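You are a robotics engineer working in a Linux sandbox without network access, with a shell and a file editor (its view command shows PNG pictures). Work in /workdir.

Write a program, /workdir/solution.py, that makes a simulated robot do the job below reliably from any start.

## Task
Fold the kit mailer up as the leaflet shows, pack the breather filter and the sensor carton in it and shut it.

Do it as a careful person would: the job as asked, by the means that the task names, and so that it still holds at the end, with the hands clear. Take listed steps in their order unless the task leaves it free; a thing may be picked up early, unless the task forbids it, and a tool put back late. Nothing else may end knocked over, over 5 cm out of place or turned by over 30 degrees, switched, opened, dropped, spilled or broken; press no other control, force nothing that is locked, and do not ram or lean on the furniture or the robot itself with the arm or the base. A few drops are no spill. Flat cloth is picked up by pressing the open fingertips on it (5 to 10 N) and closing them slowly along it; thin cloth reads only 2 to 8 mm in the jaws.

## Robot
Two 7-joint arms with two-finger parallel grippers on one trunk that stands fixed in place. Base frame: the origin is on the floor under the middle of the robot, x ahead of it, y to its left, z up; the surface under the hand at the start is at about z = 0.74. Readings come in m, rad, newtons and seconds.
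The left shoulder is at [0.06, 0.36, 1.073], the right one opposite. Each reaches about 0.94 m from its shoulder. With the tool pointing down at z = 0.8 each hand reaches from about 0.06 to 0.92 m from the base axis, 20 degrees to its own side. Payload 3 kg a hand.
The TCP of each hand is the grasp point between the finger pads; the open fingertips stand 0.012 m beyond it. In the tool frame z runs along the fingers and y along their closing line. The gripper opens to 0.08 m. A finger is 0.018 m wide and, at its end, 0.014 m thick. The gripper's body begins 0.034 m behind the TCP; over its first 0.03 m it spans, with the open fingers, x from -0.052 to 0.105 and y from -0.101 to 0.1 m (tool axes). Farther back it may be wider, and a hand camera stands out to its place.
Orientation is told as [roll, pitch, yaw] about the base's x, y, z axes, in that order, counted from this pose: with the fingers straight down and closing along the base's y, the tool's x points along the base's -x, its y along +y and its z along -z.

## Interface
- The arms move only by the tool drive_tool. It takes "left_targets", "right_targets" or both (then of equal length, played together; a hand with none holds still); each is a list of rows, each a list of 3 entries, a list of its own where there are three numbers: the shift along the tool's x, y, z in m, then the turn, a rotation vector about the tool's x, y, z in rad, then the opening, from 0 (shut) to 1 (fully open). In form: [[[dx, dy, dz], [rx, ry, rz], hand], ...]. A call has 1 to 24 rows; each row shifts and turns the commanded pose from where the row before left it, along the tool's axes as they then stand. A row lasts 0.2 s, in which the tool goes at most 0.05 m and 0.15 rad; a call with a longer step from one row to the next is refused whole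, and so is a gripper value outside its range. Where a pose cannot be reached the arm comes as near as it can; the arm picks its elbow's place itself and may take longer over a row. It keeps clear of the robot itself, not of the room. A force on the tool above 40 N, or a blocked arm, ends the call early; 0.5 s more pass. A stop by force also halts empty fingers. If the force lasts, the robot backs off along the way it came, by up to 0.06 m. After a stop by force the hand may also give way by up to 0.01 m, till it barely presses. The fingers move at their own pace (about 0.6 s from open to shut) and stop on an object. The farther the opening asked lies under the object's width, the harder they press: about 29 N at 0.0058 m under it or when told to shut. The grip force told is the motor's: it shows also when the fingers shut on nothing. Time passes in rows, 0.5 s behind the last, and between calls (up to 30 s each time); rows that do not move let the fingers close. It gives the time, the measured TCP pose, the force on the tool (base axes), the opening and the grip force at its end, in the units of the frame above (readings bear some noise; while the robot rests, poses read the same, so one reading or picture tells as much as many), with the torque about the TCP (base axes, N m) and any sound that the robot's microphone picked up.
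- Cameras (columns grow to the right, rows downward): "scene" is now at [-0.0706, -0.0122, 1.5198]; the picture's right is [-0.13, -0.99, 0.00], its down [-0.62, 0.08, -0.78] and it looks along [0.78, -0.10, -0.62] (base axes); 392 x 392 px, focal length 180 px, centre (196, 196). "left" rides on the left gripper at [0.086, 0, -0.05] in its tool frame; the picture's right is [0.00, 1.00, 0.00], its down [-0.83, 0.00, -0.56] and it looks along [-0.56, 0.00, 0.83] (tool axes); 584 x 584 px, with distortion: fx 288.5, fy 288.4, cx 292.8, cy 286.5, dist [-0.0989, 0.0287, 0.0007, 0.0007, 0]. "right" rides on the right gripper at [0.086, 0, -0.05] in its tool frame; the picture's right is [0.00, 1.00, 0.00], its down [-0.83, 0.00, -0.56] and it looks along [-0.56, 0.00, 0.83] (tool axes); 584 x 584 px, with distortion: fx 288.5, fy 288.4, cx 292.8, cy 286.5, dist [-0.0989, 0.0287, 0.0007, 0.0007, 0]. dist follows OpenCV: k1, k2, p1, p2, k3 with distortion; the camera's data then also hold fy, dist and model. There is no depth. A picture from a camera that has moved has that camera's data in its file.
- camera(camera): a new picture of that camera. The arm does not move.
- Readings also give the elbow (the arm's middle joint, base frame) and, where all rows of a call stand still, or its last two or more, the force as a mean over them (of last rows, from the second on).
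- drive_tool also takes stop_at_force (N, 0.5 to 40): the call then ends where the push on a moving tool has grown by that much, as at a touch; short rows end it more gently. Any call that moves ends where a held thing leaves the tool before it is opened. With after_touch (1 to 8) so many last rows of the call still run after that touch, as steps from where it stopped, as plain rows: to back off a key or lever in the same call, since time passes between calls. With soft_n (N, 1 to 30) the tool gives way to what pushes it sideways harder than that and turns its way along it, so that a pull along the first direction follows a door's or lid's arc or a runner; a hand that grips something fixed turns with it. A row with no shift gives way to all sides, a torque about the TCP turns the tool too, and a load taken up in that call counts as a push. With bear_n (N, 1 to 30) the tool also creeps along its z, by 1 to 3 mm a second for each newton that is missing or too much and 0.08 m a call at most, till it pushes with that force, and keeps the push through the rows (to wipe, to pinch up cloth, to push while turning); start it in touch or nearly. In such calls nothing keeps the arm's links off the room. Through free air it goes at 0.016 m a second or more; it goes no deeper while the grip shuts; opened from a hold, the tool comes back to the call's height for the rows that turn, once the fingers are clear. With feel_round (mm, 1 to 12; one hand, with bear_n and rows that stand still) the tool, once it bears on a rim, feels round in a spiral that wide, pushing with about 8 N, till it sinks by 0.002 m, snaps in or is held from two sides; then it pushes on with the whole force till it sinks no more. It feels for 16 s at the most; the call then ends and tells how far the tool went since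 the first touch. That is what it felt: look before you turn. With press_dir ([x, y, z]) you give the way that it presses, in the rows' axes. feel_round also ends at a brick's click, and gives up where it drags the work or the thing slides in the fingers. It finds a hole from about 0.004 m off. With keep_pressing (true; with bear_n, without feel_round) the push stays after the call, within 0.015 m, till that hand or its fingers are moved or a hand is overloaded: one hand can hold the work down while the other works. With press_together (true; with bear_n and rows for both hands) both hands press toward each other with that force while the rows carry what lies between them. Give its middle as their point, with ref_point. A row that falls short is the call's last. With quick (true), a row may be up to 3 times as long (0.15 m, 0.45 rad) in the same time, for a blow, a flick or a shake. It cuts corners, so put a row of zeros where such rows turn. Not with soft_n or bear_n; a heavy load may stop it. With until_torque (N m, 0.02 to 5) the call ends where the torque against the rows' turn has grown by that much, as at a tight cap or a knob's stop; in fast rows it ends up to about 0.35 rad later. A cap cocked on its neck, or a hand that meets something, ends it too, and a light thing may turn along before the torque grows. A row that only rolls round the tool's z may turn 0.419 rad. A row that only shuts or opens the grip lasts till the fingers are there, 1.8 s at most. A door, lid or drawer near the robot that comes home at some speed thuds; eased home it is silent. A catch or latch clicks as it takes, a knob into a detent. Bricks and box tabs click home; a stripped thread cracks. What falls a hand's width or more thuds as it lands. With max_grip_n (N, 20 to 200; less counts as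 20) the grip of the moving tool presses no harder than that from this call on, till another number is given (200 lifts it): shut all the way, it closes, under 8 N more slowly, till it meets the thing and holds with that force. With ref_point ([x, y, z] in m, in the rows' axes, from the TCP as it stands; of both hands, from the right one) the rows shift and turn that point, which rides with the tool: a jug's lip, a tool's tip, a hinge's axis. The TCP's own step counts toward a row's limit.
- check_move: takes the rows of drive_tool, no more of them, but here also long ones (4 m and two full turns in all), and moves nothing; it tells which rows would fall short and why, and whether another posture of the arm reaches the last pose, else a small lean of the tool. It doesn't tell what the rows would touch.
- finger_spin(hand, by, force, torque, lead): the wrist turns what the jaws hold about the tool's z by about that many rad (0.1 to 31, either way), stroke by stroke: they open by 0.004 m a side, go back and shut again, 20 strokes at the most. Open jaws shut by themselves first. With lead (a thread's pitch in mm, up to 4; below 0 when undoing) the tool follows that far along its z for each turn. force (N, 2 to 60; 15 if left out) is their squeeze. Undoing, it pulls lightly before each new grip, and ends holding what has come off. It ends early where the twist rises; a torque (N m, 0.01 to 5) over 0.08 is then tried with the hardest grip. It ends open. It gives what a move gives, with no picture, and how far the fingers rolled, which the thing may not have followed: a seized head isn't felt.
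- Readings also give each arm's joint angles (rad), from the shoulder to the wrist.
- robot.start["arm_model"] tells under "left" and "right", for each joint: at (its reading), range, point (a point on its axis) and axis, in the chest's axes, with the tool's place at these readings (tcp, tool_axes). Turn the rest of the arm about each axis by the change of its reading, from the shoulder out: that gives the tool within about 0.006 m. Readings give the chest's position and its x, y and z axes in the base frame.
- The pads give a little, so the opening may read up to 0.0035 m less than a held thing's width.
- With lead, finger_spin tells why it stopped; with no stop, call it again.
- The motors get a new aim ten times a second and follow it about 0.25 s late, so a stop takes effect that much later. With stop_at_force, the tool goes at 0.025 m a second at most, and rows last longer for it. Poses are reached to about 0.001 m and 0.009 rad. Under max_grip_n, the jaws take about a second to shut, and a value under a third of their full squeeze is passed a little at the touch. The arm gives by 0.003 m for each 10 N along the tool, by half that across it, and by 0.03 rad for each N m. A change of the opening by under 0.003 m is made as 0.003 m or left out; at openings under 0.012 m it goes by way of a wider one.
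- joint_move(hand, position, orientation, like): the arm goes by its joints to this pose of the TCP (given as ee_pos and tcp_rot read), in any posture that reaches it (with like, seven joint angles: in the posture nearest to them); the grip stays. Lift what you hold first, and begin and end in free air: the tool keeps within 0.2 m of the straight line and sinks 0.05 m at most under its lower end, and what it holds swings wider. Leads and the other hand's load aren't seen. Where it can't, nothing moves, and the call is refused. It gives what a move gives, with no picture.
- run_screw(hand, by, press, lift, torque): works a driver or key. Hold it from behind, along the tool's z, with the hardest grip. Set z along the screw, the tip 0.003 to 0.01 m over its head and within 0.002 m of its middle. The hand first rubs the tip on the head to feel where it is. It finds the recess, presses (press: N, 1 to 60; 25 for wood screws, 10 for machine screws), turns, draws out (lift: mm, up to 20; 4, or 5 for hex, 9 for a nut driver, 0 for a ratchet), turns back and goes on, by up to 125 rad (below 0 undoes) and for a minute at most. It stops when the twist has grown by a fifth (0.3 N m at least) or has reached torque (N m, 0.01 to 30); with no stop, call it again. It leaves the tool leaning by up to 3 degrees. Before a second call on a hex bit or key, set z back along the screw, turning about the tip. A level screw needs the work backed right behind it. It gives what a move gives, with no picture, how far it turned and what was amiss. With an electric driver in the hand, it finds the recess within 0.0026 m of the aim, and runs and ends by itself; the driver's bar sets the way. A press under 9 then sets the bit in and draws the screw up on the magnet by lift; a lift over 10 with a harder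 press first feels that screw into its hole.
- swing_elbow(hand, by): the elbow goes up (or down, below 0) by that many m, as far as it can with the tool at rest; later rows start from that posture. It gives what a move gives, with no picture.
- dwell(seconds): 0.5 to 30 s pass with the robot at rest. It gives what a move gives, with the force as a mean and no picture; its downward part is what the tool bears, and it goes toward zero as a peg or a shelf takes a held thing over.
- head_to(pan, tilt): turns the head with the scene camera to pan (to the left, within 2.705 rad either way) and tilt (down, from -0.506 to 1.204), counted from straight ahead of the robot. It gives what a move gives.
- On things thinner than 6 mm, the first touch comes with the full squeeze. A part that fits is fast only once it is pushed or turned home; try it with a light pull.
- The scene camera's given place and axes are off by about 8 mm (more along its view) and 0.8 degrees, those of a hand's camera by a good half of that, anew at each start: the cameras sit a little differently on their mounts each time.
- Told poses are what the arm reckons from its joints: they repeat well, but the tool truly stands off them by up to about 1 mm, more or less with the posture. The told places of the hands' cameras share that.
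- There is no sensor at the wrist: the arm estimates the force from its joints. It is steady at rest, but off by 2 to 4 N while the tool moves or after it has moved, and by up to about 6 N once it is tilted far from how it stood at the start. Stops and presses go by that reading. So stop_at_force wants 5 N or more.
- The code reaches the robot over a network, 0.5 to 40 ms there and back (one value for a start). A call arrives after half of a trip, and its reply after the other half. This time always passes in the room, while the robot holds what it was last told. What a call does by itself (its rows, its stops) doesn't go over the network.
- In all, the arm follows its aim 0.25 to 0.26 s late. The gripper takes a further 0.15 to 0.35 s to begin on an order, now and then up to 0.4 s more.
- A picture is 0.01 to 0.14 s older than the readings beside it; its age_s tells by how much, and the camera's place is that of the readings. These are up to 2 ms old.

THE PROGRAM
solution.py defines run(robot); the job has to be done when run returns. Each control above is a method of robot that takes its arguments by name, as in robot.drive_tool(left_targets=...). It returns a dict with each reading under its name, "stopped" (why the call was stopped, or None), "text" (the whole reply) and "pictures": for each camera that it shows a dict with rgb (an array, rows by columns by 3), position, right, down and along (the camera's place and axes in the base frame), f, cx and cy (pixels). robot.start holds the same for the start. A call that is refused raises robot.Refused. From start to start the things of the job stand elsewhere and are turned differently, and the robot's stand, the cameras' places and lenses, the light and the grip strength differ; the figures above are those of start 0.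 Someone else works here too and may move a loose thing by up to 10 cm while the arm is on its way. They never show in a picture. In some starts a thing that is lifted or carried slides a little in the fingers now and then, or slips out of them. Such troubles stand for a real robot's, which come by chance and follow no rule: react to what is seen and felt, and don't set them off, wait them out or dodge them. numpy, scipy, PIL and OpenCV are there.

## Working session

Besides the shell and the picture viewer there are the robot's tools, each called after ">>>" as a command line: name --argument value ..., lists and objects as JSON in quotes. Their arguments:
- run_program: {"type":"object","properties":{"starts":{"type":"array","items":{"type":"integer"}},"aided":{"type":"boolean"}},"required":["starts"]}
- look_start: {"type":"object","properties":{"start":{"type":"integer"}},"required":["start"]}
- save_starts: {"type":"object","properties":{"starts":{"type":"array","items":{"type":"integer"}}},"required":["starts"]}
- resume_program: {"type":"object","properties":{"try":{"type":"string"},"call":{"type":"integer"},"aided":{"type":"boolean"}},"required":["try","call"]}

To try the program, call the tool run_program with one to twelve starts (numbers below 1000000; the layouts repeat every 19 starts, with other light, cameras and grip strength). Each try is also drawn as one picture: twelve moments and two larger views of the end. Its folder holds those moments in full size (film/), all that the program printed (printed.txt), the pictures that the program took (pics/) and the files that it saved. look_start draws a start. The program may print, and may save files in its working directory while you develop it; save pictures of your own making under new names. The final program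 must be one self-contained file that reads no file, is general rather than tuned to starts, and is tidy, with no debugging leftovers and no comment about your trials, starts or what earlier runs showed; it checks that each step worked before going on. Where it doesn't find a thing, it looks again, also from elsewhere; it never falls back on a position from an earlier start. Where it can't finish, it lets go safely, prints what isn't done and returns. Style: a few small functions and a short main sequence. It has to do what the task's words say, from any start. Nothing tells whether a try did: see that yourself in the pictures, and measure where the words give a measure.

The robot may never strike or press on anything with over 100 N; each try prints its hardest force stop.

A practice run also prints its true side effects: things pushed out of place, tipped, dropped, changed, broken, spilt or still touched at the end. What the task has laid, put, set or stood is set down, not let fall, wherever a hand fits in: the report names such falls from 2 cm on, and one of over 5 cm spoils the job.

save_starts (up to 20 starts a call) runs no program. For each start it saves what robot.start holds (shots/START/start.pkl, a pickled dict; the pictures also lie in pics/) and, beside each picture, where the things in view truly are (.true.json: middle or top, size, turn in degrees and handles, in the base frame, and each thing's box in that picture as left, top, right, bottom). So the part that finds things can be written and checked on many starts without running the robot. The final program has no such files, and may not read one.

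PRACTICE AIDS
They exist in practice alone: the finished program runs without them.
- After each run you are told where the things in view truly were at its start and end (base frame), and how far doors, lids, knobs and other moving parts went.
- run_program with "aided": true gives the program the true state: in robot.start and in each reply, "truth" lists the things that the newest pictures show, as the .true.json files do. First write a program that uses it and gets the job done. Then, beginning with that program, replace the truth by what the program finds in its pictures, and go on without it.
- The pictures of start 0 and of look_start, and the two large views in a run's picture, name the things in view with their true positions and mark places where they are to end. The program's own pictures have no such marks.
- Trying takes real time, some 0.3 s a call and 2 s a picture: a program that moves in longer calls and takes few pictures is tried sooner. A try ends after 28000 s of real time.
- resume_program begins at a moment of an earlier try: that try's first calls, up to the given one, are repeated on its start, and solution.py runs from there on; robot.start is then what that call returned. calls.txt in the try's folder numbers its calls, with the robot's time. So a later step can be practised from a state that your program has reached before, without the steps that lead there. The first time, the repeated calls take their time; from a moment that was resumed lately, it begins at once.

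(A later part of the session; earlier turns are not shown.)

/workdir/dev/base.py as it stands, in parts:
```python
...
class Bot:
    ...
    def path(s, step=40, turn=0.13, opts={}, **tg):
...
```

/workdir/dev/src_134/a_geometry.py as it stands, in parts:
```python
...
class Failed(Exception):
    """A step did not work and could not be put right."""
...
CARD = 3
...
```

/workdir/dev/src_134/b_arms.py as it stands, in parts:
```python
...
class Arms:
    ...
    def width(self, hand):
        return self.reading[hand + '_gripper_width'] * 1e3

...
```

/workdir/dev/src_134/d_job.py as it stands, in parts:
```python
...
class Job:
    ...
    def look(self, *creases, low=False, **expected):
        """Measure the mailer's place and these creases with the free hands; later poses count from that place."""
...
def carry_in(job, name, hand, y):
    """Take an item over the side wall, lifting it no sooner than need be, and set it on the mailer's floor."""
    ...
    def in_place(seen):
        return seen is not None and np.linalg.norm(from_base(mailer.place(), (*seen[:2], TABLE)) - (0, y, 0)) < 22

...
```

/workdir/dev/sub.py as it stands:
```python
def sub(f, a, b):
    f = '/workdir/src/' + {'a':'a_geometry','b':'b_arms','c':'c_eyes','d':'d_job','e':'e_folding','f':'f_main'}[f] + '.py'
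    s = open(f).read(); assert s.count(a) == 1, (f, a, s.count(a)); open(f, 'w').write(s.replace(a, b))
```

View /workdir/pics/m3.png

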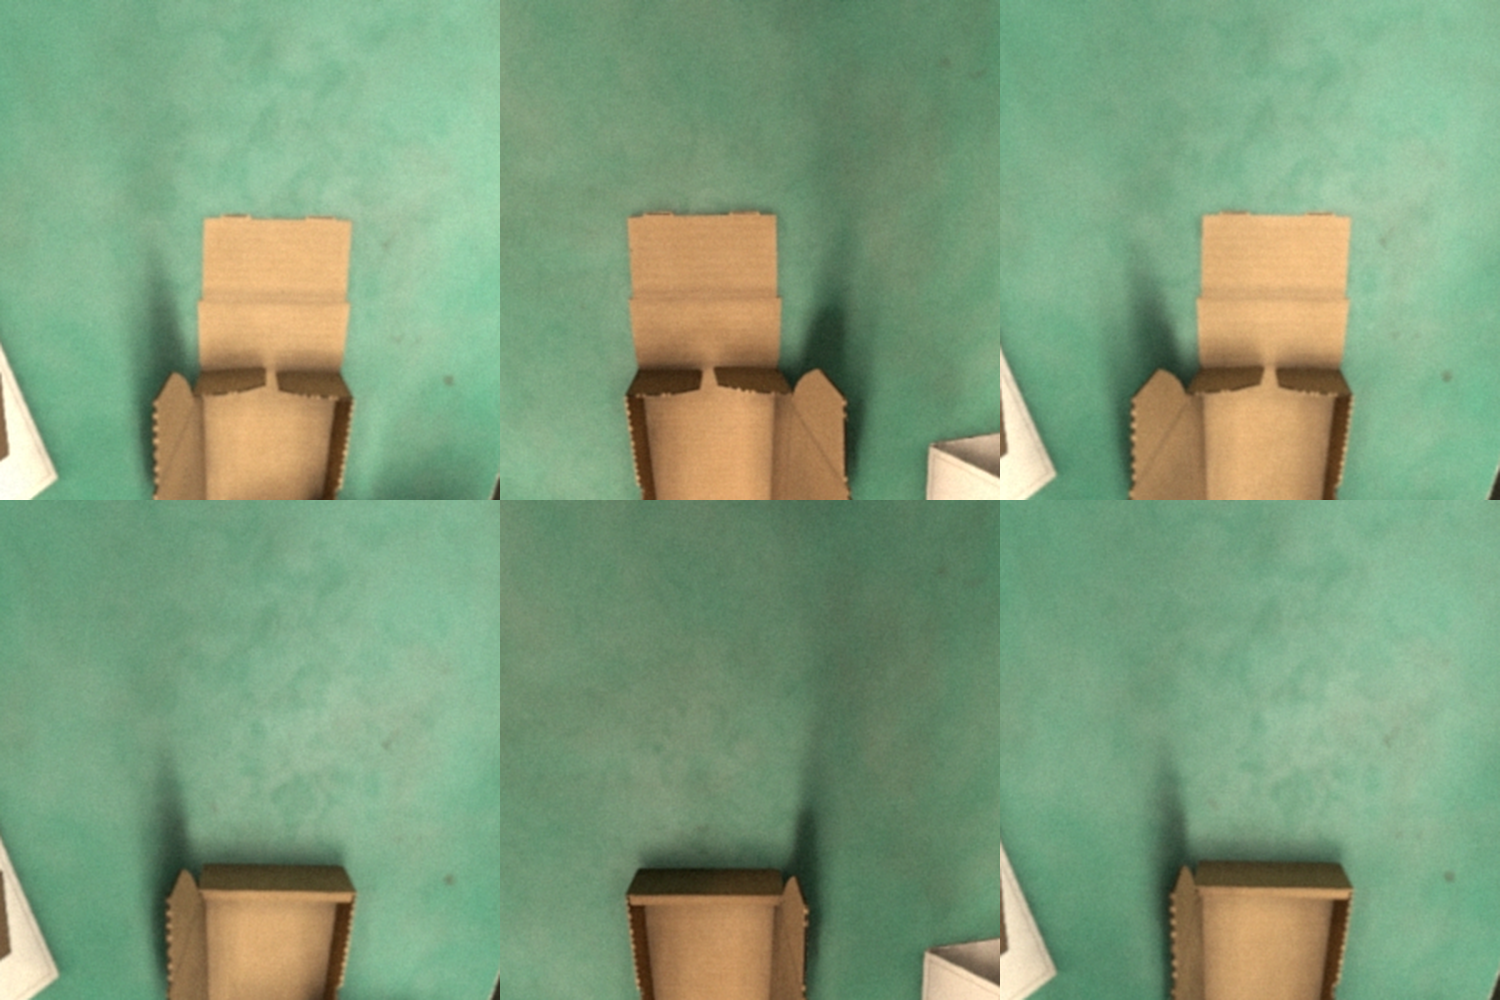

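```bash
cd /workdir; python3 - <<'E'
import sys; sys.path.insert(0,'dev')
from sub import sub
sub('e', "np.linspace(-17, 145, 24)", "np.linspace(-17, 143, 24)")
sub('e', """        if abs(arms.width(hand) - 3 * CARD) < 2:
""", """        if arms.width(hand) < 5:
            raise Failed(f'the {hand} wall is not between the jaws')
        if arms.width(hand) < 11:
""")
sub('d', """    if not in_place(job.items[name]):
        carry_in(job, name, hand, y)
    if not any(""", """    if in_place(job.items[name]):
        job.look('lid')
        return
    carry_in(job, name, hand, y)
    if not any(""")
sub('f', """    ('pack the carton', pack, 'carton'),
    ('pack the filter', pack, 'filter'),
""", """    ('pack the filter', pack, 'filter'),
    ('pack the carton', pack, 'carton'),
""")
E
./mk2 final; rm -rf dev/src_140; cp -r src dev/src_140; diff -r src dev/src_134
```

```text
diff -r src/d_job.py dev/src_134/d_job.py
186,189c186,187
<     if in_place(job.items[name]):
<         job.look('lid')
<         return
<     carry_in(job, name, hand, y)
---
>     if not in_place(job.items[name]):
>         carry_in(job, name, hand, y)
diff -r src/e_folding.py dev/src_134/e_folding.py
267c267
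<     arms.move(hand, [pushing(hand, 'wing', a) for a in np.linspace(-17, 143, 24)], 9)
---
>     arms.move(hand, [pushing(hand, 'wing', a) for a in np.linspace(-17, 145, 24)], 9)
336,338c336
<         if arms.width(hand) < 5:
<             raise Failed(f'the {hand} wall is not between the jaws')
<         if arms.width(hand) < 11:
---
>         if abs(arms.width(hand) - 3 * CARD) < 2:
430c428
<     folding = ((100, 46, 12, 8), (110, 45, 22, 4), (120, 43, 33, 1), (130, 42, 42), (135, 42, 42))
---
>     folding = ((100, 46, 12, 8), (110, 45, 22, 4), (120, 43, 33, 1), (130, 42, 42), (140, 42, 42))
431a430
>     arms.wait(4)
440c439
<     """Tuck the flap in and press the lid home, twice, as its crease springs back."""
---
>     """Tuck the flap in and press the lid home."""
451,455c450,451
<     for seconds in (12, 4):
<         arms.move('left', on_lid(90, 0, 48, -7), 1)
<         arms.wait(seconds)
<         arms.move('left', on_lid(90, 0, 48, 15), 2)
<         arms.wait(3)
---
>     arms.move('left', on_lid(90, 0, 48, -6), 1)
>     arms.move('left', on_lid(90, 0, 48, 15), 3)
459c455
<     job.expect({'lid': 88}, lid=90, low=True)
---
>     job.expect({'lid': 86}, lid=90, low=True)
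diff -r src/f_main.py dev/src_134/f_main.py
17d16
<     ('pack the filter', pack, 'filter'),
18a18
>     ('pack the filter', pack, 'filter'),
```

>>> run_program --starts '[1011,1012,1013,1014,1015,1016,1017,1018,1019,1022]'

```text
start 1011: the program ran to its end; ended at 840 s after 373 calls; force stops 0; side effects: none; picture: runs/140_start1011/film.png
truly, at the start (base frame, m): kit mailer middle [0.513, -0.064, 0.741], turned -58.0 degrees; breather filter middle [0.636, 0.248, 0.76], turned -158.0 degrees; kit mailer inside top [0.517, -0.062, 0.743], turned -58.0 degrees; sensor carton middle [0.784, -0.176, 0.754], turned 113.0 degrees; kit mailer left lid wing middle [0.615, 0.143, 0.741], turned to 0.0 degrees (shut 90.0, open 0.0); kit mailer left back ear middle [0.524, 0.102, 0.741], turned to 0.0 degrees (shut 90.0, open 0.0); kit mailer right front ear middle [0.503, -0.229, 0.741], turned to -0.0 degrees (shut 90.0, open 0.0); kit mailer right outer wall middle [0.588, -0.182, 0.741], turned to 0.0 degrees (shut 90.0, open 0.0); kit mailer lid middle [0.678, 0.04, 0.741], turned to -0.0 degrees (shut 90.0, open 0.0); kit mailer right wall top middle [0.606, -0.212, 0.741], turned to 0.0 degrees (shut 90.0, open 0.0); kit mailer tuck flap middle [0.757, 0.089, 0.741], turned to -0.0 degrees (shut 90.0, open 0.0); kit mailer front wall middle [0.431, -0.116, 0.741], turned to 0.0 degrees (shut 90.0, open 0.0); kit mailer right inner wall middle [0.625, -0.241, 0.741], turned to 0.0 degrees (shut 90.0, open 0.0); kit mailer left wall top middle [0.421, 0.084, 0.741], turned to 0.0 degrees (shut 90.0, open 0.0); kit mailer left inner wall middle [0.402, 0.113, 0.741], turned to 0.0 degrees (shut 90.0, open 0.0); kit mailer back wall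 middle [0.597, -0.012, 0.741], turned to -0.0 degrees (shut 90.0, open 0.0)
truly, at the end (base frame, m): kit mailer middle [0.53, 0.017, 0.741], turned -90.0 degrees; kit mailer left wall top middle [0.529, 0.122, 0.805], turned to 89.8 degrees (shut 90.0, open 0.0); kit mailer left outer wall middle [0.529, 0.126, 0.773], turned to 89.6 degrees (shut 90.0, open 0.0); kit mailer left inner wall middle [0.529, 0.119, 0.773], turned to 89.5 degrees (shut 90.0, open 0.0); kit mailer left lid wing middle [0.529, 0.114, 0.779], turned to 90.5 degrees (shut 90.0, open 0.0); kit mailer right wall top middle [0.53, -0.088, 0.805], turned to 89.1 degrees (shut 90.0, open 0.0); kit mailer right outer wall middle [0.53, -0.091, 0.773], turned to 89.6 degrees (shut 90.0, open 0.0); kit mailer right inner wall middle [0.53, -0.084, 0.774], turned to 90.2 degrees (shut 90.0, open 0.0); kit mailer right lid wing middle [0.53, -0.08, 0.779], turned to 90.5 degrees (shut 90.0, open 0.0); kit mailer lid middle [0.53, 0.017, 0.802], turned to 91.4 degrees (shut 90.0, open 0.0); kit mailer front wall middle [0.463, 0.017, 0.773], turned to 89.4 degrees (shut 90.0, open 0.0)
truly, parts that move: kit mailer left lid wing turns from 90 (shut) to 0 (open) degrees: 0 at the start, -0.3 to 151.9 on the way, 90.5 at the end; kit mailer left back ear turns from 90 (shut) to 0 (open) degrees: 0 at the start, -36.5 to 157.2 on the way, 89.6 at the end; kit mailer right front ear turns from 90 (shut) to 0 (open) degrees: -0 at the start, -28.5 to 170.5 on the way, 89.6 at the end; kit mailer right outer wall turns from 90 (shut) to 0 (open) degrees: 0 at the start, -3.6 to 90.5 on the way, 89.6 at the end; kit mailer lid turns from 90 (shut) to 0 (open) degrees: -0 at the start, -14.9 to 91.4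 on the way, 91.4 at the end; kit mailer right wall top turns from 90 (shut) to 0 (open) degrees: 0 at the start, -0.3 to 92.3 on the way, 89.1 at the end; kit mailer tuck flap turns from 90 (shut) to 0 (open) degrees: -0 at the start, -13.5 to 135.5 on the way, 88.2 at the end; kit mailer front wall turns from 90 (shut) to 0 (open) degrees: 0 at the start, 0 to 148.6 on the way, 89.4 at the end
The mailer is folded, packed and shut.

start 1012: the program ran to its end; ended at 867 s after 390 calls; force stops 0; side effects: none; picture: runs/140_start1012/film.png
truly, at the start (base frame, m): kit mailer middle [0.453, -0.042, 0.741], turned -95.0 degrees; breather filter middle [0.624, 0.299, 0.76], turned 147.0 degrees; kit mailer inside top [0.457, -0.042, 0.743], turned -95.0 degrees; sensor carton middle [0.549, -0.281, 0.754], turned -116.0 degrees; kit mailer right back ear middle [0.537, -0.185, 0.741], turned to 0.0 degrees (shut 90.0, open 0.0); kit mailer right lid wing middle [0.637, -0.18, 0.741], turned to 0.0 degrees (shut 90.0, open 0.0); kit mailer right wall top middle [0.437, -0.216, 0.741], turned to 0.0 degrees (shut 90.0, open 0.0); kit mailer right outer wall middle [0.44, -0.181, 0.741], turned to 0.0 degrees (shut 90.0, open 0.0); kit mailer right inner wall middle [0.434, -0.25, 0.741], turned to 0.0 degrees (shut 90.0, open 0.0); kit mailer left back ear middle [0.562, 0.083, 0.741], turned to 0.0 degrees (shut 90.0, open 0.0); kit mailer left lid wing middle [0.659, 0.06, 0.741], turned to 0.0 degrees (shut 90.0, open 0.0); kit mailer back wall middle [0.551, -0.051, 0.741], turned to -0.0 degrees (shut 90.0, open 0.0); kit mailer left inner wall middle [0.472, 0.166, 0.741], turned to 0.0 degrees (shut 90.0, open 0.0); kit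 mailer lid middle [0.646, -0.06, 0.741], turned to -0.0 degrees (shut 90.0, open 0.0); kit mailer left wall top middle [0.469, 0.132, 0.741], turned to 0.0 degrees (shut 90.0, open 0.0); kit mailer left outer wall middle [0.466, 0.098, 0.741], turned to 0.0 degrees (shut 90.0, open 0.0)
truly, at the end (base frame, m): kit mailer middle [0.536, 0.016, 0.741], turned -90.0 degrees; kit mailer left wall top middle [0.537, 0.122, 0.805], turned to 89.6 degrees (shut 90.0, open 0.0); kit mailer left outer wall middle [0.537, 0.125, 0.773], turned to 89.6 degrees (shut 90.0, open 0.0); kit mailer left inner wall middle [0.537, 0.118, 0.774], turned to 89.7 degrees (shut 90.0, open 0.0); kit mailer right wall top middle [0.536, -0.089, 0.805], turned to 88.7 degrees (shut 90.0, open 0.0); kit mailer right outer wall middle [0.536, -0.092, 0.773], turned to 89.6 degrees (shut 90.0, open 0.0); kit mailer right inner wall middle [0.536, -0.085, 0.774], turned to 90.6 degrees (shut 90.0, open 0.0); kit mailer lid middle [0.537, 0.016, 0.802], turned to 91.5 degrees (shut 90.0, open 0.0); kit mailer front wall middle [0.469, 0.017, 0.773], turned to 89.4 degrees (shut 90.0, open 0.0)
truly, parts that move: kit mailer right back ear turns from 90 (shut) to 0 (open) degrees: 0 at the start, -37.3 to 154.8 on the way, 89.6 at the end; kit mailer right lid wing turns from 90 (shut) to 0 (open) degrees: 0 at the start, -1.4 to 149.4 on the way, 89.1 at the end; kit mailer right wall top turns from 90 (shut) to 0 (open) degrees: 0 at the start, -0.3 to 96.2 on the way, 88.7 at the end; kit mailer right outer wall turns from 90 (shut) to 0 (open) degrees: 0 at the start, -3.1 to 90.4 on the way, 89.6 at the end; kit mailer right inner wall turns from 90 (shut) to 0 (open) degrees: 0 at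 the start, 0 to 108.7 on the way, 90.6 at the end; kit mailer left back ear turns from 90 (shut) to 0 (open) degrees: 0 at the start, -37.3 to 154.6 on the way, 89.6 at the end; kit mailer left lid wing turns from 90 (shut) to 0 (open) degrees: 0 at the start, 0 to 150.9 on the way, 89.8 at the end; kit mailer back wall turns from 90 (shut) to 0 (open) degrees: -0 at the start, -0 to 150.7 on the way, 90.6 at the end
stand the filter aside: the fingers missed the filter
The mailer is folded, packed and shut.

start 1013: the program ran to its end; ended at 886 s after 390 calls; force stops 0; side effects: none; picture: runs/140_start1013/film.png
truly, at the start (base frame, m): kit mailer middle [0.438, 0.148, 0.741], turned -116.0 degrees; breather filter middle [0.688, 0.268, 0.76], turned 164.0 degrees; kit mailer inside top [0.441, 0.146, 0.743], turned -116.0 degrees; sensor carton middle [0.671, -0.141, 0.754], turned 105.0 degrees; kit mailer right lid wing middle [0.56, -0.048, 0.741], turned to 0.0 degrees (shut 90.0, open 0.0); kit mailer tuck flap middle [0.695, 0.02, 0.741], turned to -0.0 degrees (shut 90.0, open 0.0); kit mailer left front ear middle [0.411, 0.311, 0.741], turned to -0.0 degrees (shut 90.0, open 0.0); kit mailer left wall top middle [0.515, 0.304, 0.741], turned to 0.0 degrees (shut 90.0, open 0.0); kit mailer left outer wall middle [0.5, 0.273, 0.741], turned to 0.0 degrees (shut 90.0, open 0.0); kit mailer lid middle [0.612, 0.061, 0.741], turned to -0.0 degrees (shut 90.0, open 0.0); kit mailer right back ear middle [0.464, -0.016, 0.741], turned to 0.0 degrees (shut 90.0, open 0.0); kit mailer left inner wall middle [0.53, 0.335, 0.741], turned to 0.0 degrees (shut 90.0, open 0.0); leaflet middle [0.896, 0.033, 0.873], turned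 -91.0 degrees; kit mailer front wall middle [0.35, 0.191, 0.741], turned to 0.0 degrees (shut 90.0, open 0.0); kit mailer left back ear middle [0.584, 0.225, 0.741], turned to 0.0 degrees (shut 90.0, open 0.0); kit mailer back wall middle [0.526, 0.104, 0.741], turned to -0.0 degrees (shut 90.0, open 0.0)
truly, at the end (base frame, m): kit mailer middle [0.523, 0.016, 0.741], turned -90.0 degrees; kit mailer left wall top middle [0.523, 0.121, 0.805], turned to 89.5 degrees (shut 90.0, open 0.0); kit mailer left outer wall middle [0.523, 0.124, 0.773], turned to 89.6 degrees (shut 90.0, open 0.0); kit mailer left inner wall middle [0.523, 0.117, 0.774], turned to 89.9 degrees (shut 90.0, open 0.0); kit mailer right wall top middle [0.523, -0.089, 0.805], turned to 88.5 degrees (shut 90.0, open 0.0); kit mailer right outer wall middle [0.523, -0.093, 0.773], turned to 89.6 degrees (shut 90.0, open 0.0); kit mailer right inner wall middle [0.523, -0.086, 0.774], turned to 90.9 degrees (shut 90.0, open 0.0); clipboard middle [0.84, -0.41, 0.749], turned -85.0 degrees; kit mailer lid middle [0.523, 0.016, 0.802], turned to 91.1 degrees (shut 90.0, open 0.0); kit mailer front wall middle [0.456, 0.016, 0.773], turned to 89.4 degrees (shut 90.0, open 0.0)
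truly, parts that move: kit mailer right lid wing turns from 90 (shut) to 0 (open) degrees: 0 at the start, -1.3 to 148.2 on the way, 89.1 at the end; kit mailer tuck flap turns from 90 (shut) to 0 (open) degrees: -0 at the start, -15.6 to 136.6 on the way, 88.5 at the end; kit mailer left front ear turns from 90 (shut) to 0 (open) degrees: -0 at the start, -35.3 to 166.6 on the way, 89.6 at the end; kit mailer left wall top turns from 90 (shut) to 0 (open) degrees: 0 at the start, 0 to 98.6 on the way, 89.5 at the end; kit mailer left outer wall turns from 90 (shut) to 0 (open) degrees: 0 at the start, 0 to 90.4 on the way, 89.6 at the end; kit mailer lid turns from 90 (shut) to 0 (open) degrees: -0 at the start, -14.2 to 91.1 on the way, 91.1 at the end; kit mailer right back ear turns from 90 (shut) to 0 (open) degrees: 0 at the start, -44.5 to 153.1 on the way, 89.6 at the end; kit mailer left inner wall turns from 90 (shut) to 0 (open) degrees: 0 at the start, -0.1 to 108.8 on the way, 89.9 at the end
pack the filter: the fingers missed the filter
The mailer is folded, packed and shut.

start 1014: the program ran to its end; ended at 837 s after 370 calls; force stops 0; side effects: none; picture: runs/140_start1014/film.png
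truly, at the start (base frame, m): kit mailer middle [0.393, 0.014, 0.741], turned -118.0 degrees; breather filter middle [0.605, 0.224, 0.76], turned -116.0 degrees; kit mailer inside top [0.396, 0.012, 0.743], turned -118.0 degrees; sensor carton middle [0.591, -0.316, 0.754], turned -40.0 degrees; kit mailer left inner wall middle [0.492, 0.198, 0.741], turned to 0.0 degrees (shut 90.0, open 0.0); kit mailer left back ear middle [0.542, 0.087, 0.741], turned to 0.0 degrees (shut 90.0, open 0.0); kit mailer right lid wing middle [0.508, -0.185, 0.741], turned to 0.0 degrees (shut 90.0, open 0.0); kit mailer left wall top middle [0.476, 0.168, 0.741], turned to 0.0 degrees (shut 90.0, open 0.0); kit mailer right back ear middle [0.413, -0.151, 0.741], turned to 0.0 degrees (shut 90.0, open 0.0); kit mailer left lid wing middle [0.622, 0.027, 0.741], turned to 0.0 degrees (shut 90.0, open 0.0); kit mailer left outer wall middle [0.459, 0.137, 0.741], turned to 0.0 degrees (shut 90.0, open 0.0); kit mailer lid middle [0.564, -0.079, 0.741], turned to -0.0 degrees (shut 90.0, open 0.0); kit mailer back wall middle [0.479, -0.033, 0.741], turned to -0.0 degrees (shut 90.0, open 0.0); leaflet middle [0.844, 0.006, 0.873], turned -89.0 degrees; kit mailer right outer wall middle [0.326, -0.109, 0.741], turned to 0.0 degrees (shut 90.0, open 0.0); kit mailer right wall top middle [0.309, -0.14, 0.741], turned to 0.0 degrees (shut 90.0, open 0.0)
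truly, at the end (base frame, m): kit mailer left wall top middle [0.53, 0.121, 0.805], turned to 89.7 degrees (shut 90.0, open 0.0); kit mailer left outer wall middle [0.53, 0.124, 0.773], turned to 89.6 degrees (shut 90.0, open 0.0); kit mailer left inner wall middle [0.53, 0.117, 0.774], turned to 89.7 degrees (shut 90.0, open 0.0); kit mailer left lid wing middle [0.53, 0.113, 0.779], turned to 89.1 degrees (shut 90.0, open 0.0); kit mailer right wall top middle [0.532, -0.089, 0.805], turned to 89.4 degrees (shut 90.0, open 0.0); kit mailer right outer wall middle [0.532, -0.093, 0.773], turned to 89.6 degrees (shut 90.0, open 0.0); kit mailer right inner wall middle [0.532, -0.086, 0.774], turned to 89.9 degrees (shut 90.0, open 0.0); clipboard middle [0.84, -0.46, 0.749], turned -85.0 degrees; kit mailer lid middle [0.532, 0.016, 0.802], turned to 91.0 degrees (shut 90.0, open 0.0)
truly, parts that move: kit mailer left inner wall turns from 90 (shut) to 0 (open) degrees: 0 at the start, -0.1 to 106.8 on the way, 89.7 at the end; kit mailer left back ear turns from 90 (shut) to 0 (open) degrees: 0 at the start, -40.2 to 156.8 on the way, 89.6 at the end; kit mailer right lid wing turns from 90 (shut) to 0 (open) degrees: 0 at the start, -1.5 to 155.2 on the way, 92.4 at the end; kit mailer left wall top turns from 90 (shut) to 0 (open) degrees: 0 at the start, 0 to 99.3 on the way, 89.7 at the end; kit mailer right back ear turns from 90 (shut) to 0 (open) degrees: 0 at the start, -40.2 to 153.7 on the way, 89.6 at the end; kit mailer left lid wing turns from 90 (shut) to 0 (open) degrees: 0 at the start, 0 to 149 on the way, 89.1 at the end; kit mailer left outer wall turns from 90 (shut) to 0 (open) degrees: 0 at the start, 0 to 90.4 on the way, 89.6 at the end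; kit mailer lid turns from 90 (shut) to 0 (open) degrees: -0 at the start, -15.4 to 91 on the way, 91 at the end
The mailer is folded, packed and shut.

start 1015: the program ran to its end; ended at 852 s after 387 calls; force stops 1, the hardest at 40 N; side effects: none; picture: runs/140_start1015/film.png
truly, at the start (base frame, m): kit mailer middle [0.444, -0.102, 0.741], turned -123.0 degrees; breather filter middle [0.569, 0.263, 0.76], turned -19.0 degrees; kit mailer inside top [0.447, -0.104, 0.743], turned -123.0 degrees; sensor carton middle [0.569, -0.448, 0.754], turned -150.0 degrees; kit mailer left inner wall middle [0.557, 0.074, 0.741], turned to 0.0 degrees (shut 90.0, open 0.0); kit mailer left wall top middle [0.539, 0.045, 0.741], turned to 0.0 degrees (shut 90.0, open 0.0); kit mailer right lid wing middle [0.543, -0.31, 0.741], turned to 0.0 degrees (shut 90.0, open 0.0); kit mailer left outer wall middle [0.52, 0.016, 0.741], turned to 0.0 degrees (shut 90.0, open 0.0); kit mailer left back ear middle [0.598, -0.041, 0.741], turned to 0.0 degrees (shut 90.0, open 0.0); kit mailer right back ear middle [0.452, -0.268, 0.741], turned to 0.0 degrees (shut 90.0, open 0.0); kit mailer lid middle [0.607, -0.207, 0.741], turned to -0.0 degrees (shut 90.0, open 0.0); kit mailer left front ear middle [0.436, 0.064, 0.741], turned to -0.0 degrees (shut 90.0, open 0.0); kit mailer tuck flap middle [0.685, -0.258, 0.741], turned to -0.0 degrees (shut 90.0, open 0.0); kit mailer left lid wing middle [0.674, -0.107, 0.741], turned to 0.0 degrees (shut 90.0, open 0.0); leaflet middle [0.931, -0.024, 0.873], turned -80.0 degrees; kit mailer back wall middle [0.527, -0.155, 0.741], turned to -0.0 degrees (shut 90.0, open 0.0)
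truly, at the end (base frame, m): kit mailer middle [0.543, 0.015, 0.741], turned -91.0 degrees; kit mailer left wall top middle [0.545, 0.12, 0.805], turned to 89.4 degrees (shut 90.0, open 0.0); kit mailer left outer wall middle [0.545, 0.123, 0.773], turned to 89.6 degrees (shut 90.0, open 0.0); kit mailer left inner wall middle [0.545, 0.116, 0.774], turned to 90.0 degrees (shut 90.0, open 0.0); kit mailer right wall top middle [0.541, -0.09, 0.805], turned to 88.8 degrees (shut 90.0, open 0.0); kit mailer right outer wall middle [0.541, -0.094, 0.773], turned to 89.6 degrees (shut 90.0, open 0.0); kit mailer right inner wall middle [0.541, -0.087, 0.774], turned to 90.5 degrees (shut 90.0, open 0.0); kit mailer right lid wing middle [0.541, -0.083, 0.779], turned to 89.1 degrees (shut 90.0, open 0.0); kit mailer lid middle [0.544, 0.015, 0.802], turned to 91.0 degrees (shut 90.0, open 0.0); kit mailer front wall middle [0.476, 0.016, 0.773], turned to 89.4 degrees (shut 90.0, open 0.0)
truly, parts that move: kit mailer left inner wall turns from 90 (shut) to 0 (open) degrees: 0 at the start, -0.1 to 103.4 on the way, 90 at the end; kit mailer left wall top turns from 90 (shut) to 0 (open) degrees: 0 at the start, 0 to 98.7 on the way, 89.4 at the end; kit mailer right lid wing turns from 90 (shut) to 0 (open) degrees: 0 at the start, -1 to 148.2 on the way, 89.1 at the end; kit mailer left outer wall turns from 90 (shut) to 0 (open) degrees: 0 at the start, 0 to 90.4 on the way, 89.6 at the end; kit mailer left back ear turns from 90 (shut) to 0 (open) degrees: 0 at the start, -41.7 to 155.6 on the way, 89.6 at the end; kit mailer right back ear turns from 90 (shut) to 0 (open) degrees: 0 at the start, -41.7 to 154.5 on the way, 89.6 at the end; kit mailer lid turns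 from 90 (shut) to 0 (open) degrees: -0 at the start, -14.5 to 91 on the way, 91 at the end; kit mailer left front ear turns from 90 (shut) to 0 (open) degrees: -0 at the start, -33.6 to 165.7 on the way, 89.6 at the end
stand the carton aside: the fingers missed the carton
The mailer is folded, packed and shut.

start 1016: the program ran to its end; ended at 873 s after 403 calls; force stops 0; side effects: none; picture: runs/140_start1016/film.png
truly, at the start (base frame, m): kit mailer middle [0.428, 0.02, 0.741], turned -87.0 degrees; breather filter middle [0.614, 0.255, 0.76], turned -113.0 degrees; kit mailer inside top [0.432, 0.02, 0.743], turned -87.0 degrees; sensor carton middle [0.775, -0.148, 0.754], turned 47.0 degrees; kit mailer right inner wall middle [0.44, -0.189, 0.741], turned to 0.0 degrees (shut 90.0, open 0.0); kit mailer right wall top middle [0.438, -0.154, 0.741], turned to 0.0 degrees (shut 90.0, open 0.0); kit mailer right outer wall middle [0.436, -0.12, 0.741], turned to 0.0 degrees (shut 90.0, open 0.0); kit mailer right back ear middle [0.533, -0.109, 0.741], turned to 0.0 degrees (shut 90.0, open 0.0); kit mailer right front ear middle [0.339, -0.12, 0.741], turned to -0.0 degrees (shut 90.0, open 0.0); kit mailer left back ear middle [0.517, 0.16, 0.741], turned to 0.0 degrees (shut 90.0, open 0.0); kit mailer left wall top middle [0.418, 0.195, 0.741], turned to 0.0 degrees (shut 90.0, open 0.0); kit mailer left inner wall middle [0.416, 0.229, 0.741], turned to 0.0 degrees (shut 90.0, open 0.0); kit mailer left outer wall middle [0.42, 0.16, 0.741], turned to 0.0 degrees (shut 90.0, open 0.0); kit mailer right lid wing middle [0.631, -0.089, 0.741], turned to 0.0 degrees (shut 90.0, open 0.0); kit mailer left lid wing middle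 [0.617, 0.152, 0.741], turned to 0.0 degrees (shut 90.0, open 0.0); kit mailer left front ear middle [0.324, 0.149, 0.741], turned to -0.0 degrees (shut 90.0, open 0.0)
truly, at the end (base frame, m): kit mailer left wall top middle [0.541, 0.124, 0.805], turned to 90.2 degrees (shut 90.0, open 0.0); kit mailer left outer wall middle [0.541, 0.128, 0.773], turned to 89.6 degrees (shut 90.0, open 0.0); kit mailer left lid wing middle [0.541, 0.116, 0.779], turned to 89.1 degrees (shut 90.0, open 0.0); kit mailer left inner wall middle [0.541, 0.12, 0.773], turned to 89.1 degrees (shut 90.0, open 0.0); kit mailer right wall top middle [0.543, -0.086, 0.805], turned to 89.3 degrees (shut 90.0, open 0.0); kit mailer right outer wall middle [0.543, -0.09, 0.773], turned to 89.6 degrees (shut 90.0, open 0.0); kit mailer right inner wall middle [0.543, -0.082, 0.774], turned to 90.0 degrees (shut 90.0, open 0.0); kit mailer right lid wing middle [0.543, -0.078, 0.779], turned to 90.2 degrees (shut 90.0, open 0.0); kit mailer lid middle [0.543, 0.019, 0.802], turned to 91.4 degrees (shut 90.0, open 0.0); kit mailer front wall middle [0.476, 0.018, 0.773], turned to 89.4 degrees (shut 90.0, open 0.0)
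truly, parts that move: kit mailer right inner wall turns from 90 (shut) to 0 (open) degrees: 0 at the start, 0 to 104.9 on the way, 90 at the end; kit mailer right wall top turns from 90 (shut) to 0 (open) degrees: 0 at the start, -0.3 to 99 on the way, 89.3 at the end; kit mailer right outer wall turns from 90 (shut) to 0 (open) degrees: 0 at the start, -4.8 to 90.4 on the way, 89.6 at the end; kit mailer right back ear turns from 90 (shut) to 0 (open) degrees: 0 at the start, -42.5 to 153.9 on the way, 89.6 at the end; kit mailer right front ear turns from 90 (shut) to 0 (open) degrees: -0 at the start, -36.1 to 167.2 on the way, 89.6 at the end; kit mailer left back ear turns from 90 (shut) to 0 (open) degrees: 0 at the start, -42.5 to 155.1 on the way, 89.6 at the end; kit mailer left wall top turns from 90 (shut) to 0 (open) degrees: 0 at the start, 0 to 99.4 on the way, 90.2 at the end; kit mailer left inner wall turns from 90 (shut) to 0 (open) degrees: 0 at the start, 0 to 100.8 on the way, 89.1 at the end
raise the front wall: the front crease stands at -1 degrees
The mailer is folded, packed and shut.

start 1017: the program ran to its end; ended at 887 s after 394 calls; force stops 0; side effects: none; picture: runs/140_start1017/film.png
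truly, at the start (base frame, m): kit mailer middle [0.532, 0.044, 0.741], turned 91.0 degrees; breather filter middle [0.748, 0.299, 0.76], turned -73.0 degrees; kit mailer inside top [0.528, 0.044, 0.743], turned 91.0 degrees; sensor carton middle [0.458, -0.286, 0.754], turned 132.0 degrees; kit mailer right outer wall middle [0.531, 0.184, 0.741], turned to 0.0 degrees (shut 90.0, open 0.0); kit mailer right wall top middle [0.531, 0.219, 0.741], turned to 0.0 degrees (shut 90.0, open 0.0); kit mailer right inner wall middle [0.53, 0.253, 0.741], turned to 0.0 degrees (shut 90.0, open 0.0); kit mailer right back ear middle [0.434, 0.178, 0.741], turned to 0.0 degrees (shut 90.0, open 0.0); kit mailer right front ear middle [0.628, 0.18, 0.741], turned to -0.0 degrees (shut 90.0, open 0.0); kit mailer back wall middle [0.434, 0.043, 0.741], turned to -0.0 degrees (shut 90.0, open 0.0); kit mailer right lid wing middle [0.335, 0.162, 0.741], turned to 0.0 degrees (shut 90.0, open 0.0); kit mailer front wall middle [0.63, 0.045, 0.741], turned to 0.0 degrees (shut 90.0, open 0.0); kit mailer left wall top middle [0.534, -0.131, 0.741], turned to 0.0 degrees (shut 90.0, open 0.0); kit mailer left inner wall middle [0.534, -0.165, 0.741], turned to 0.0 degrees (shut 90.0, open 0.0); kit mailer left outer wall middle [0.534, -0.096, 0.741], turned to 0.0 degrees (shut 90.0, open 0.0); kit mailer left back ear middle [0.437, -0.092, 0.741], turned to 0.0 degrees (shut 90.0, open 0.0)
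truly, at the end (base frame, m): kit mailer left wall top middle [0.545, 0.12, 0.805], turned to 89.8 degrees (shut 90.0, open 0.0); kit mailer left outer wall middle [0.545, 0.123, 0.773], turned to 89.6 degrees (shut 90.0, open 0.0); kit mailer left inner wall middle [0.545, 0.116, 0.773], turned to 89.5 degrees (shut 90.0, open 0.0); kit mailer left lid wing middle [0.545, 0.112, 0.779], turned to 89.8 degrees (shut 90.0, open 0.0); kit mailer right wall top middle [0.547, -0.09, 0.805], turned to 88.1 degrees (shut 90.0, open 0.0); kit mailer right outer wall middle [0.547, -0.094, 0.773], turned to 89.6 degrees (shut 90.0, open 0.0); kit mailer right inner wall middle [0.547, -0.087, 0.774], turned to 91.2 degrees (shut 90.0, open 0.0); kit mailer right lid wing middle [0.547, -0.083, 0.779], turned to 89.1 degrees (shut 90.0, open 0.0); kit mailer lid middle [0.546, 0.015, 0.802], turned to 91.0 degrees (shut 90.0, open 0.0); kit mailer front wall middle [0.479, 0.014, 0.773], turned to 89.3 degrees (shut 90.0, open 0.0)
truly, parts that move: kit mailer right outer wall turns from 90 (shut) to 0 (open) degrees: 0 at the start, -4.3 to 90.5 on the way, 89.6 at the end; kit mailer right wall top turns from 90 (shut) to 0 (open) degrees: 0 at the start, -0.3 to 91.9 on the way, 88.1 at the end; kit mailer right inner wall turns from 90 (shut) to 0 (open) degrees: 0 at the start, 0 to 110 on the way, 91.2 at the end; kit mailer right back ear turns from 90 (shut) to 0 (open) degrees: 0 at the start, -36.8 to 154.4 on the way, 89.6 at the end; kit mailer right front ear turns from 90 (shut) to 0 (open) degrees: -0 at the start, -32.7 to 168.2 on the way, 89.6 at the end; kit mailer back wall turns from 90 (shut) to 0 (open) degrees: -0 at the start, -0.1 to 150.6 on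 the way, 91 at the end; kit mailer right lid wing turns from 90 (shut) to 0 (open) degrees: 0 at the start, -1.4 to 148.3 on the way, 89.1 at the end; kit mailer front wall turns from 90 (shut) to 0 (open) degrees: 0 at the start, 0 to 149.7 on the way, 89.3 at the end
stand the carton aside: the fingers missed the carton
The mailer is folded, packed and shut.

start 1018: the program ran to its end; ended at 835 s after 378 calls; force stops 0; side effects: none; picture: runs/140_start1018/film.png
truly, at the start (base frame, m): kit mailer middle [0.53, 0.099, 0.741], turned -112.0 degrees; breather filter middle [0.633, 0.46, 0.76], turned -52.0 degrees; kit mailer inside top [0.534, 0.098, 0.743], turned -112.0 degrees; sensor carton middle [0.606, -0.182, 0.754], turned -158.0 degrees; kit mailer right wall top middle [0.465, -0.063, 0.741], turned to 0.0 degrees (shut 90.0, open 0.0); kit mailer right inner wall middle [0.452, -0.095, 0.741], turned to 0.0 degrees (shut 90.0, open 0.0); kit mailer right front ear middle [0.39, 0.011, 0.741], turned to -0.0 degrees (shut 90.0, open 0.0); kit mailer right outer wall middle [0.478, -0.03, 0.741], turned to 0.0 degrees (shut 90.0, open 0.0); kit mailer left inner wall middle [0.609, 0.293, 0.741], turned to 0.0 degrees (shut 90.0, open 0.0); kit mailer left wall top middle [0.596, 0.261, 0.741], turned to 0.0 degrees (shut 90.0, open 0.0); kit mailer left front ear middle [0.491, 0.261, 0.741], turned to -0.0 degrees (shut 90.0, open 0.0); kit mailer left outer wall middle [0.583, 0.229, 0.741], turned to 0.0 degrees (shut 90.0, open 0.0); kit mailer right back ear middle [0.569, -0.062, 0.741], turned to 0.0 degrees (shut 90.0, open 0.0); kit mailer left back ear middle [0.671, 0.188, 0.741], turned to 0.0 degrees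 (shut 90.0, open 0.0); kit mailer front wall middle [0.44, 0.136, 0.741], turned to 0.0 degrees (shut 90.0, open 0.0); kit mailer back wall middle [0.621, 0.062, 0.741], turned to -0.0 degrees (shut 90.0, open 0.0)
truly, at the end (base frame, m): kit mailer middle [0.544, 0.012, 0.741], turned -91.0 degrees; kit mailer left wall top middle [0.547, 0.118, 0.805], turned to 89.8 degrees (shut 90.0, open 0.0); kit mailer left outer wall middle [0.547, 0.121, 0.773], turned to 89.6 degrees (shut 90.0, open 0.0); kit mailer right wall top middle [0.542, -0.093, 0.805], turned to 88.8 degrees (shut 90.0, open 0.0); kit mailer left inner wall middle [0.547, 0.114, 0.774], turned to 89.6 degrees (shut 90.0, open 0.0); kit mailer left lid wing middle [0.547, 0.11, 0.779], turned to 89.1 degrees (shut 90.0, open 0.0); kit mailer right outer wall middle [0.542, -0.096, 0.773], turned to 89.6 degrees (shut 90.0, open 0.0); kit mailer right inner wall middle [0.542, -0.089, 0.774], turned to 90.6 degrees (shut 90.0, open 0.0); kit mailer right lid wing middle [0.542, -0.085, 0.779], turned to 89.1 degrees (shut 90.0, open 0.0); kit mailer lid middle [0.545, 0.012, 0.802], turned to 91.5 degrees (shut 90.0, open 0.0)
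truly, parts that move: kit mailer right wall top turns from 90 (shut) to 0 (open) degrees: 0 at the start, -0.3 to 98.2 on the way, 88.8 at the end; kit mailer right inner wall turns from 90 (shut) to 0 (open) degrees: 0 at the start, 0 to 106.3 on the way, 90.6 at the end; kit mailer right front ear turns from 90 (shut) to 0 (open) degrees: -0 at the start, -34.9 to 166.1 on the way, 89.6 at the end; kit mailer right outer wall turns from 90 (shut) to 0 (open) degrees: 0 at the start, -6.1 to 90.4 on the way, 89.6 at the end; kit mailer left inner wall turns from 90 (shut) to 0 (open) degrees: 0 at the start, 0 to 109.8 on the way, 89.6 at the end; kit mailer left wall top turns from 90 (shut) to 0 (open) degrees: 0 at the start, 0 to 99.2 on the way, 89.8 at the end; kit mailer left front ear turns from 90 (shut) to 0 (open) degrees: -0 at the start, -34.9 to 166.7 on the way, 89.6 at the end; kit mailer left outer wall turns from 90 (shut) to 0 (open) degrees: 0 at the start, 0 to 90.4 on the way, 89.6 at the end
The mailer is folded, packed and shut.

start 1019: the program ran to its end; ended at 838 s after 387 calls; force stops 0; side effects: none; picture: runs/140_start1019/film.png
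truly, at the start (base frame, m): kit mailer middle [0.465, -0.019, 0.741], turned -118.0 degrees; breather filter middle [0.603, 0.263, 0.76], turned -115.0 degrees; kit mailer inside top [0.468, -0.021, 0.743], turned -118.0 degrees; sensor carton middle [0.508, -0.367, 0.754], turned 5.0 degrees; kit mailer left inner wall middle [0.562, 0.166, 0.741], turned to 0.0 degrees (shut 90.0, open 0.0); kit mailer left wall top middle [0.546, 0.135, 0.741], turned to 0.0 degrees (shut 90.0, open 0.0); kit mailer right back ear middle [0.488, -0.184, 0.741], turned to 0.0 degrees (shut 90.0, open 0.0); kit mailer left outer wall middle [0.53, 0.105, 0.741], turned to 0.0 degrees (shut 90.0, open 0.0); kit mailer right wall top middle [0.384, -0.174, 0.741], turned to 0.0 degrees (shut 90.0, open 0.0); kit mailer right inner wall middle [0.368, -0.205, 0.741], turned to 0.0 degrees (shut 90.0, open 0.0); kit mailer left back ear middle [0.613, 0.055, 0.741], turned to 0.0 degrees (shut 90.0, open 0.0); kit mailer right outer wall middle [0.4, -0.143, 0.741], turned to 0.0 degrees (shut 90.0, open 0.0); kit mailer right lid wing middle [0.582, -0.217, 0.741], turned to 0.0 degrees (shut 90.0, open 0.0); kit mailer left front ear middle [0.442, 0.145, 0.741], turned to -0.0 degrees (shut 90.0, open 0.0); kit mailer back wall middle [0.552, -0.065, 0.741], turned to -0.0 degrees (shut 90.0, open 0.0); kit mailer left lid wing middle [0.694, -0.004, 0.741], turned to 0.0 degrees (shut 90.0, open 0.0)
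truly, at the end (base frame, m): kit mailer middle [0.528, 0.016, 0.741], turned -91.0 degrees; kit mailer left wall top middle [0.53, 0.122, 0.805], turned to 89.4 degrees (shut 90.0, open 0.0); kit mailer left outer wall middle [0.53, 0.125, 0.773], turned to 89.6 degrees (shut 90.0, open 0.0); kit mailer left inner wall middle [0.53, 0.118, 0.774], turned to 90.0 degrees (shut 90.0, open 0.0); kit mailer left lid wing middle [0.529, 0.114, 0.779], turned to 89.1 degrees (shut 90.0, open 0.0); kit mailer right wall top middle [0.527, -0.089, 0.805], turned to 89.4 degrees (shut 90.0, open 0.0); kit mailer right outer wall middle [0.527, -0.092, 0.773], turned to 89.6 degrees (shut 90.0, open 0.0); kit mailer right inner wall middle [0.527, -0.085, 0.774], turned to 89.9 degrees (shut 90.0, open 0.0); kit mailer right lid wing middle [0.527, -0.08, 0.779], turned to 90.7 degrees (shut 90.0, open 0.0); kit mailer lid middle [0.529, 0.016, 0.802], turned to 90.9 degrees (shut 90.0, open 0.0); clipboard middle [0.84, -0.51, 0.749], turned -85.0 degrees; kit mailer front wall middle [0.461, 0.017, 0.773], turned to 89.3 degrees (shut 90.0, open 0.0)
truly, parts that move: kit mailer left inner wall turns from 90 (shut) to 0 (open) degrees: 0 at the start, 0 to 107.8 on the way, 90 at the end; kit mailer left wall top turns from 90 (shut) to 0 (open) degrees: 0 at the start, 0 to 98.9 on the way, 89.4 at the end; kit mailer right back ear turns from 90 (shut) to 0 (open) degrees: 0 at the start, -42.3 to 155.1 on the way, 89.6 at the end; kit mailer left outer wall turns from 90 (shut) to 0 (open) degrees: 0 at the start, 0 to 90.4 on the way, 89.6 at the end; kit mailer right wall top turns from 90 (shut) to 0 (open) degrees: 0 at the start, -0.3 to 97.6 on the way, 89.4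 at the end; kit mailer right inner wall turns from 90 (shut) to 0 (open) degrees: 0 at the start, 0 to 109.4 on the way, 89.9 at the end; kit mailer left back ear turns from 90 (shut) to 0 (open) degrees: 0 at the start, -42.3 to 157.9 on the way, 89.6 at the end; kit mailer right outer wall turns from 90 (shut) to 0 (open) degrees: 0 at the start, -5.8 to 90.4 on the way, 89.6 at the end
stand the filter aside: the filter has been moved
The mailer is folded, packed and shut.

start 1022: the program ran to its end; ended at 870 s after 394 calls; force stops 0; side effects: none; picture: runs/140_start1022/film.png
truly, at the start (base frame, m): kit mailer middle [0.517, -0.018, 0.741], turned -78.0 degrees; breather filter middle [0.718, 0.256, 0.76], turned -127.0 degrees; kit mailer inside top [0.521, -0.017, 0.743], turned -78.0 degrees; sensor carton middle [0.71, -0.195, 0.754], turned 59.0 degrees; kit mailer right inner wall middle [0.562, -0.222, 0.741], turned to 0.0 degrees (shut 90.0, open 0.0); kit mailer right wall top middle [0.555, -0.189, 0.741], turned to 0.0 degrees (shut 90.0, open 0.0); kit mailer right outer wall middle [0.547, -0.155, 0.741], turned to 0.0 degrees (shut 90.0, open 0.0); kit mailer right back ear middle [0.641, -0.129, 0.741], turned to 0.0 degrees (shut 90.0, open 0.0); kit mailer right front ear middle [0.452, -0.17, 0.741], turned to -0.0 degrees (shut 90.0, open 0.0); kit mailer left inner wall middle [0.472, 0.186, 0.741], turned to 0.0 degrees (shut 90.0, open 0.0); kit mailer left back ear middle [0.583, 0.135, 0.741], turned to 0.0 degrees (shut 90.0, open 0.0); kit mailer left wall top middle [0.48, 0.153, 0.741], turned to 0.0 degrees (shut 90.0, open 0.0); kit mailer left outer wall middle [0.487, 0.119, 0.741],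 turned to 0.0 degrees (shut 90.0, open 0.0); kit mailer left lid wing middle [0.683, 0.142, 0.741], turned to 0.0 degrees (shut 90.0, open 0.0); kit mailer right lid wing middle [0.734, -0.094, 0.741], turned to 0.0 degrees (shut 90.0, open 0.0); kit mailer left front ear middle [0.394, 0.093, 0.741], turned to -0.0 degrees (shut 90.0, open 0.0)
truly, at the end (base frame, m): kit mailer middle [0.537, 0.017, 0.741], turned -90.0 degrees; kit mailer left wall top middle [0.537, 0.123, 0.805], turned to 89.2 degrees (shut 90.0, open 0.0); kit mailer left outer wall middle [0.537, 0.126, 0.773], turned to 89.6 degrees (shut 90.0, open 0.0); kit mailer left inner wall middle [0.537, 0.119, 0.774], turned to 90.1 degrees (shut 90.0, open 0.0); kit mailer left lid wing middle [0.537, 0.115, 0.779], turned to 89.1 degrees (shut 90.0, open 0.0); kit mailer right wall top middle [0.538, -0.088, 0.805], turned to 89.2 degrees (shut 90.0, open 0.0); kit mailer right outer wall middle [0.538, -0.091, 0.773], turned to 89.6 degrees (shut 90.0, open 0.0); kit mailer right inner wall middle [0.538, -0.084, 0.774], turned to 90.2 degrees (shut 90.0, open 0.0); kit mailer right lid wing middle [0.538, -0.079, 0.779], turned to 90.9 degrees (shut 90.0, open 0.0); kit mailer lid middle [0.538, 0.017, 0.802], turned to 91.3 degrees (shut 90.0, open 0.0); kit mailer front wall middle [0.471, 0.017, 0.773], turned to 89.4 degrees (shut 90.0, open 0.0)
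truly, parts that move: kit mailer right inner wall turns from 90 (shut) to 0 (open) degrees: 0 at the start, 0 to 106.9 on the way, 90.2 at the end; kit mailer right wall top turns from 90 (shut) to 0 (open) degrees: 0 at the start, -0.3 to 97.8 on the way, 89.2 at the end; kit mailer right outer wall turns from 90 (shut) to 0 (open) degrees: 0 at the start, -6 to 90.4 on the way, 89.6 at the end; kit mailer right back ear turns from 90 (shut) to 0 (open) degrees: 0 at the start, -40.1 to 156.7 on the way, 89.6 at the end; kit mailer right front ear turns from 90 (shut) to 0 (open) degrees: -0 at the start, -42.2 to 167.2 on the way, 89.6 at the end; kit mailer left inner wall turns from 90 (shut) to 0 (open) degrees: 0 at the start, 0 to 109 on the way, 90.1 at the end; kit mailer left back ear turns from 90 (shut) to 0 (open) degrees: 0 at the start, -40.1 to 156.8 on the way, 89.6 at the end; kit mailer left wall top turns from 90 (shut) to 0 (open) degrees: 0 at the start, 0 to 98.8 on the way, 89.2 at the end
stand the filter aside: the filter has been moved
The mailer is folded, packed and shut.
```

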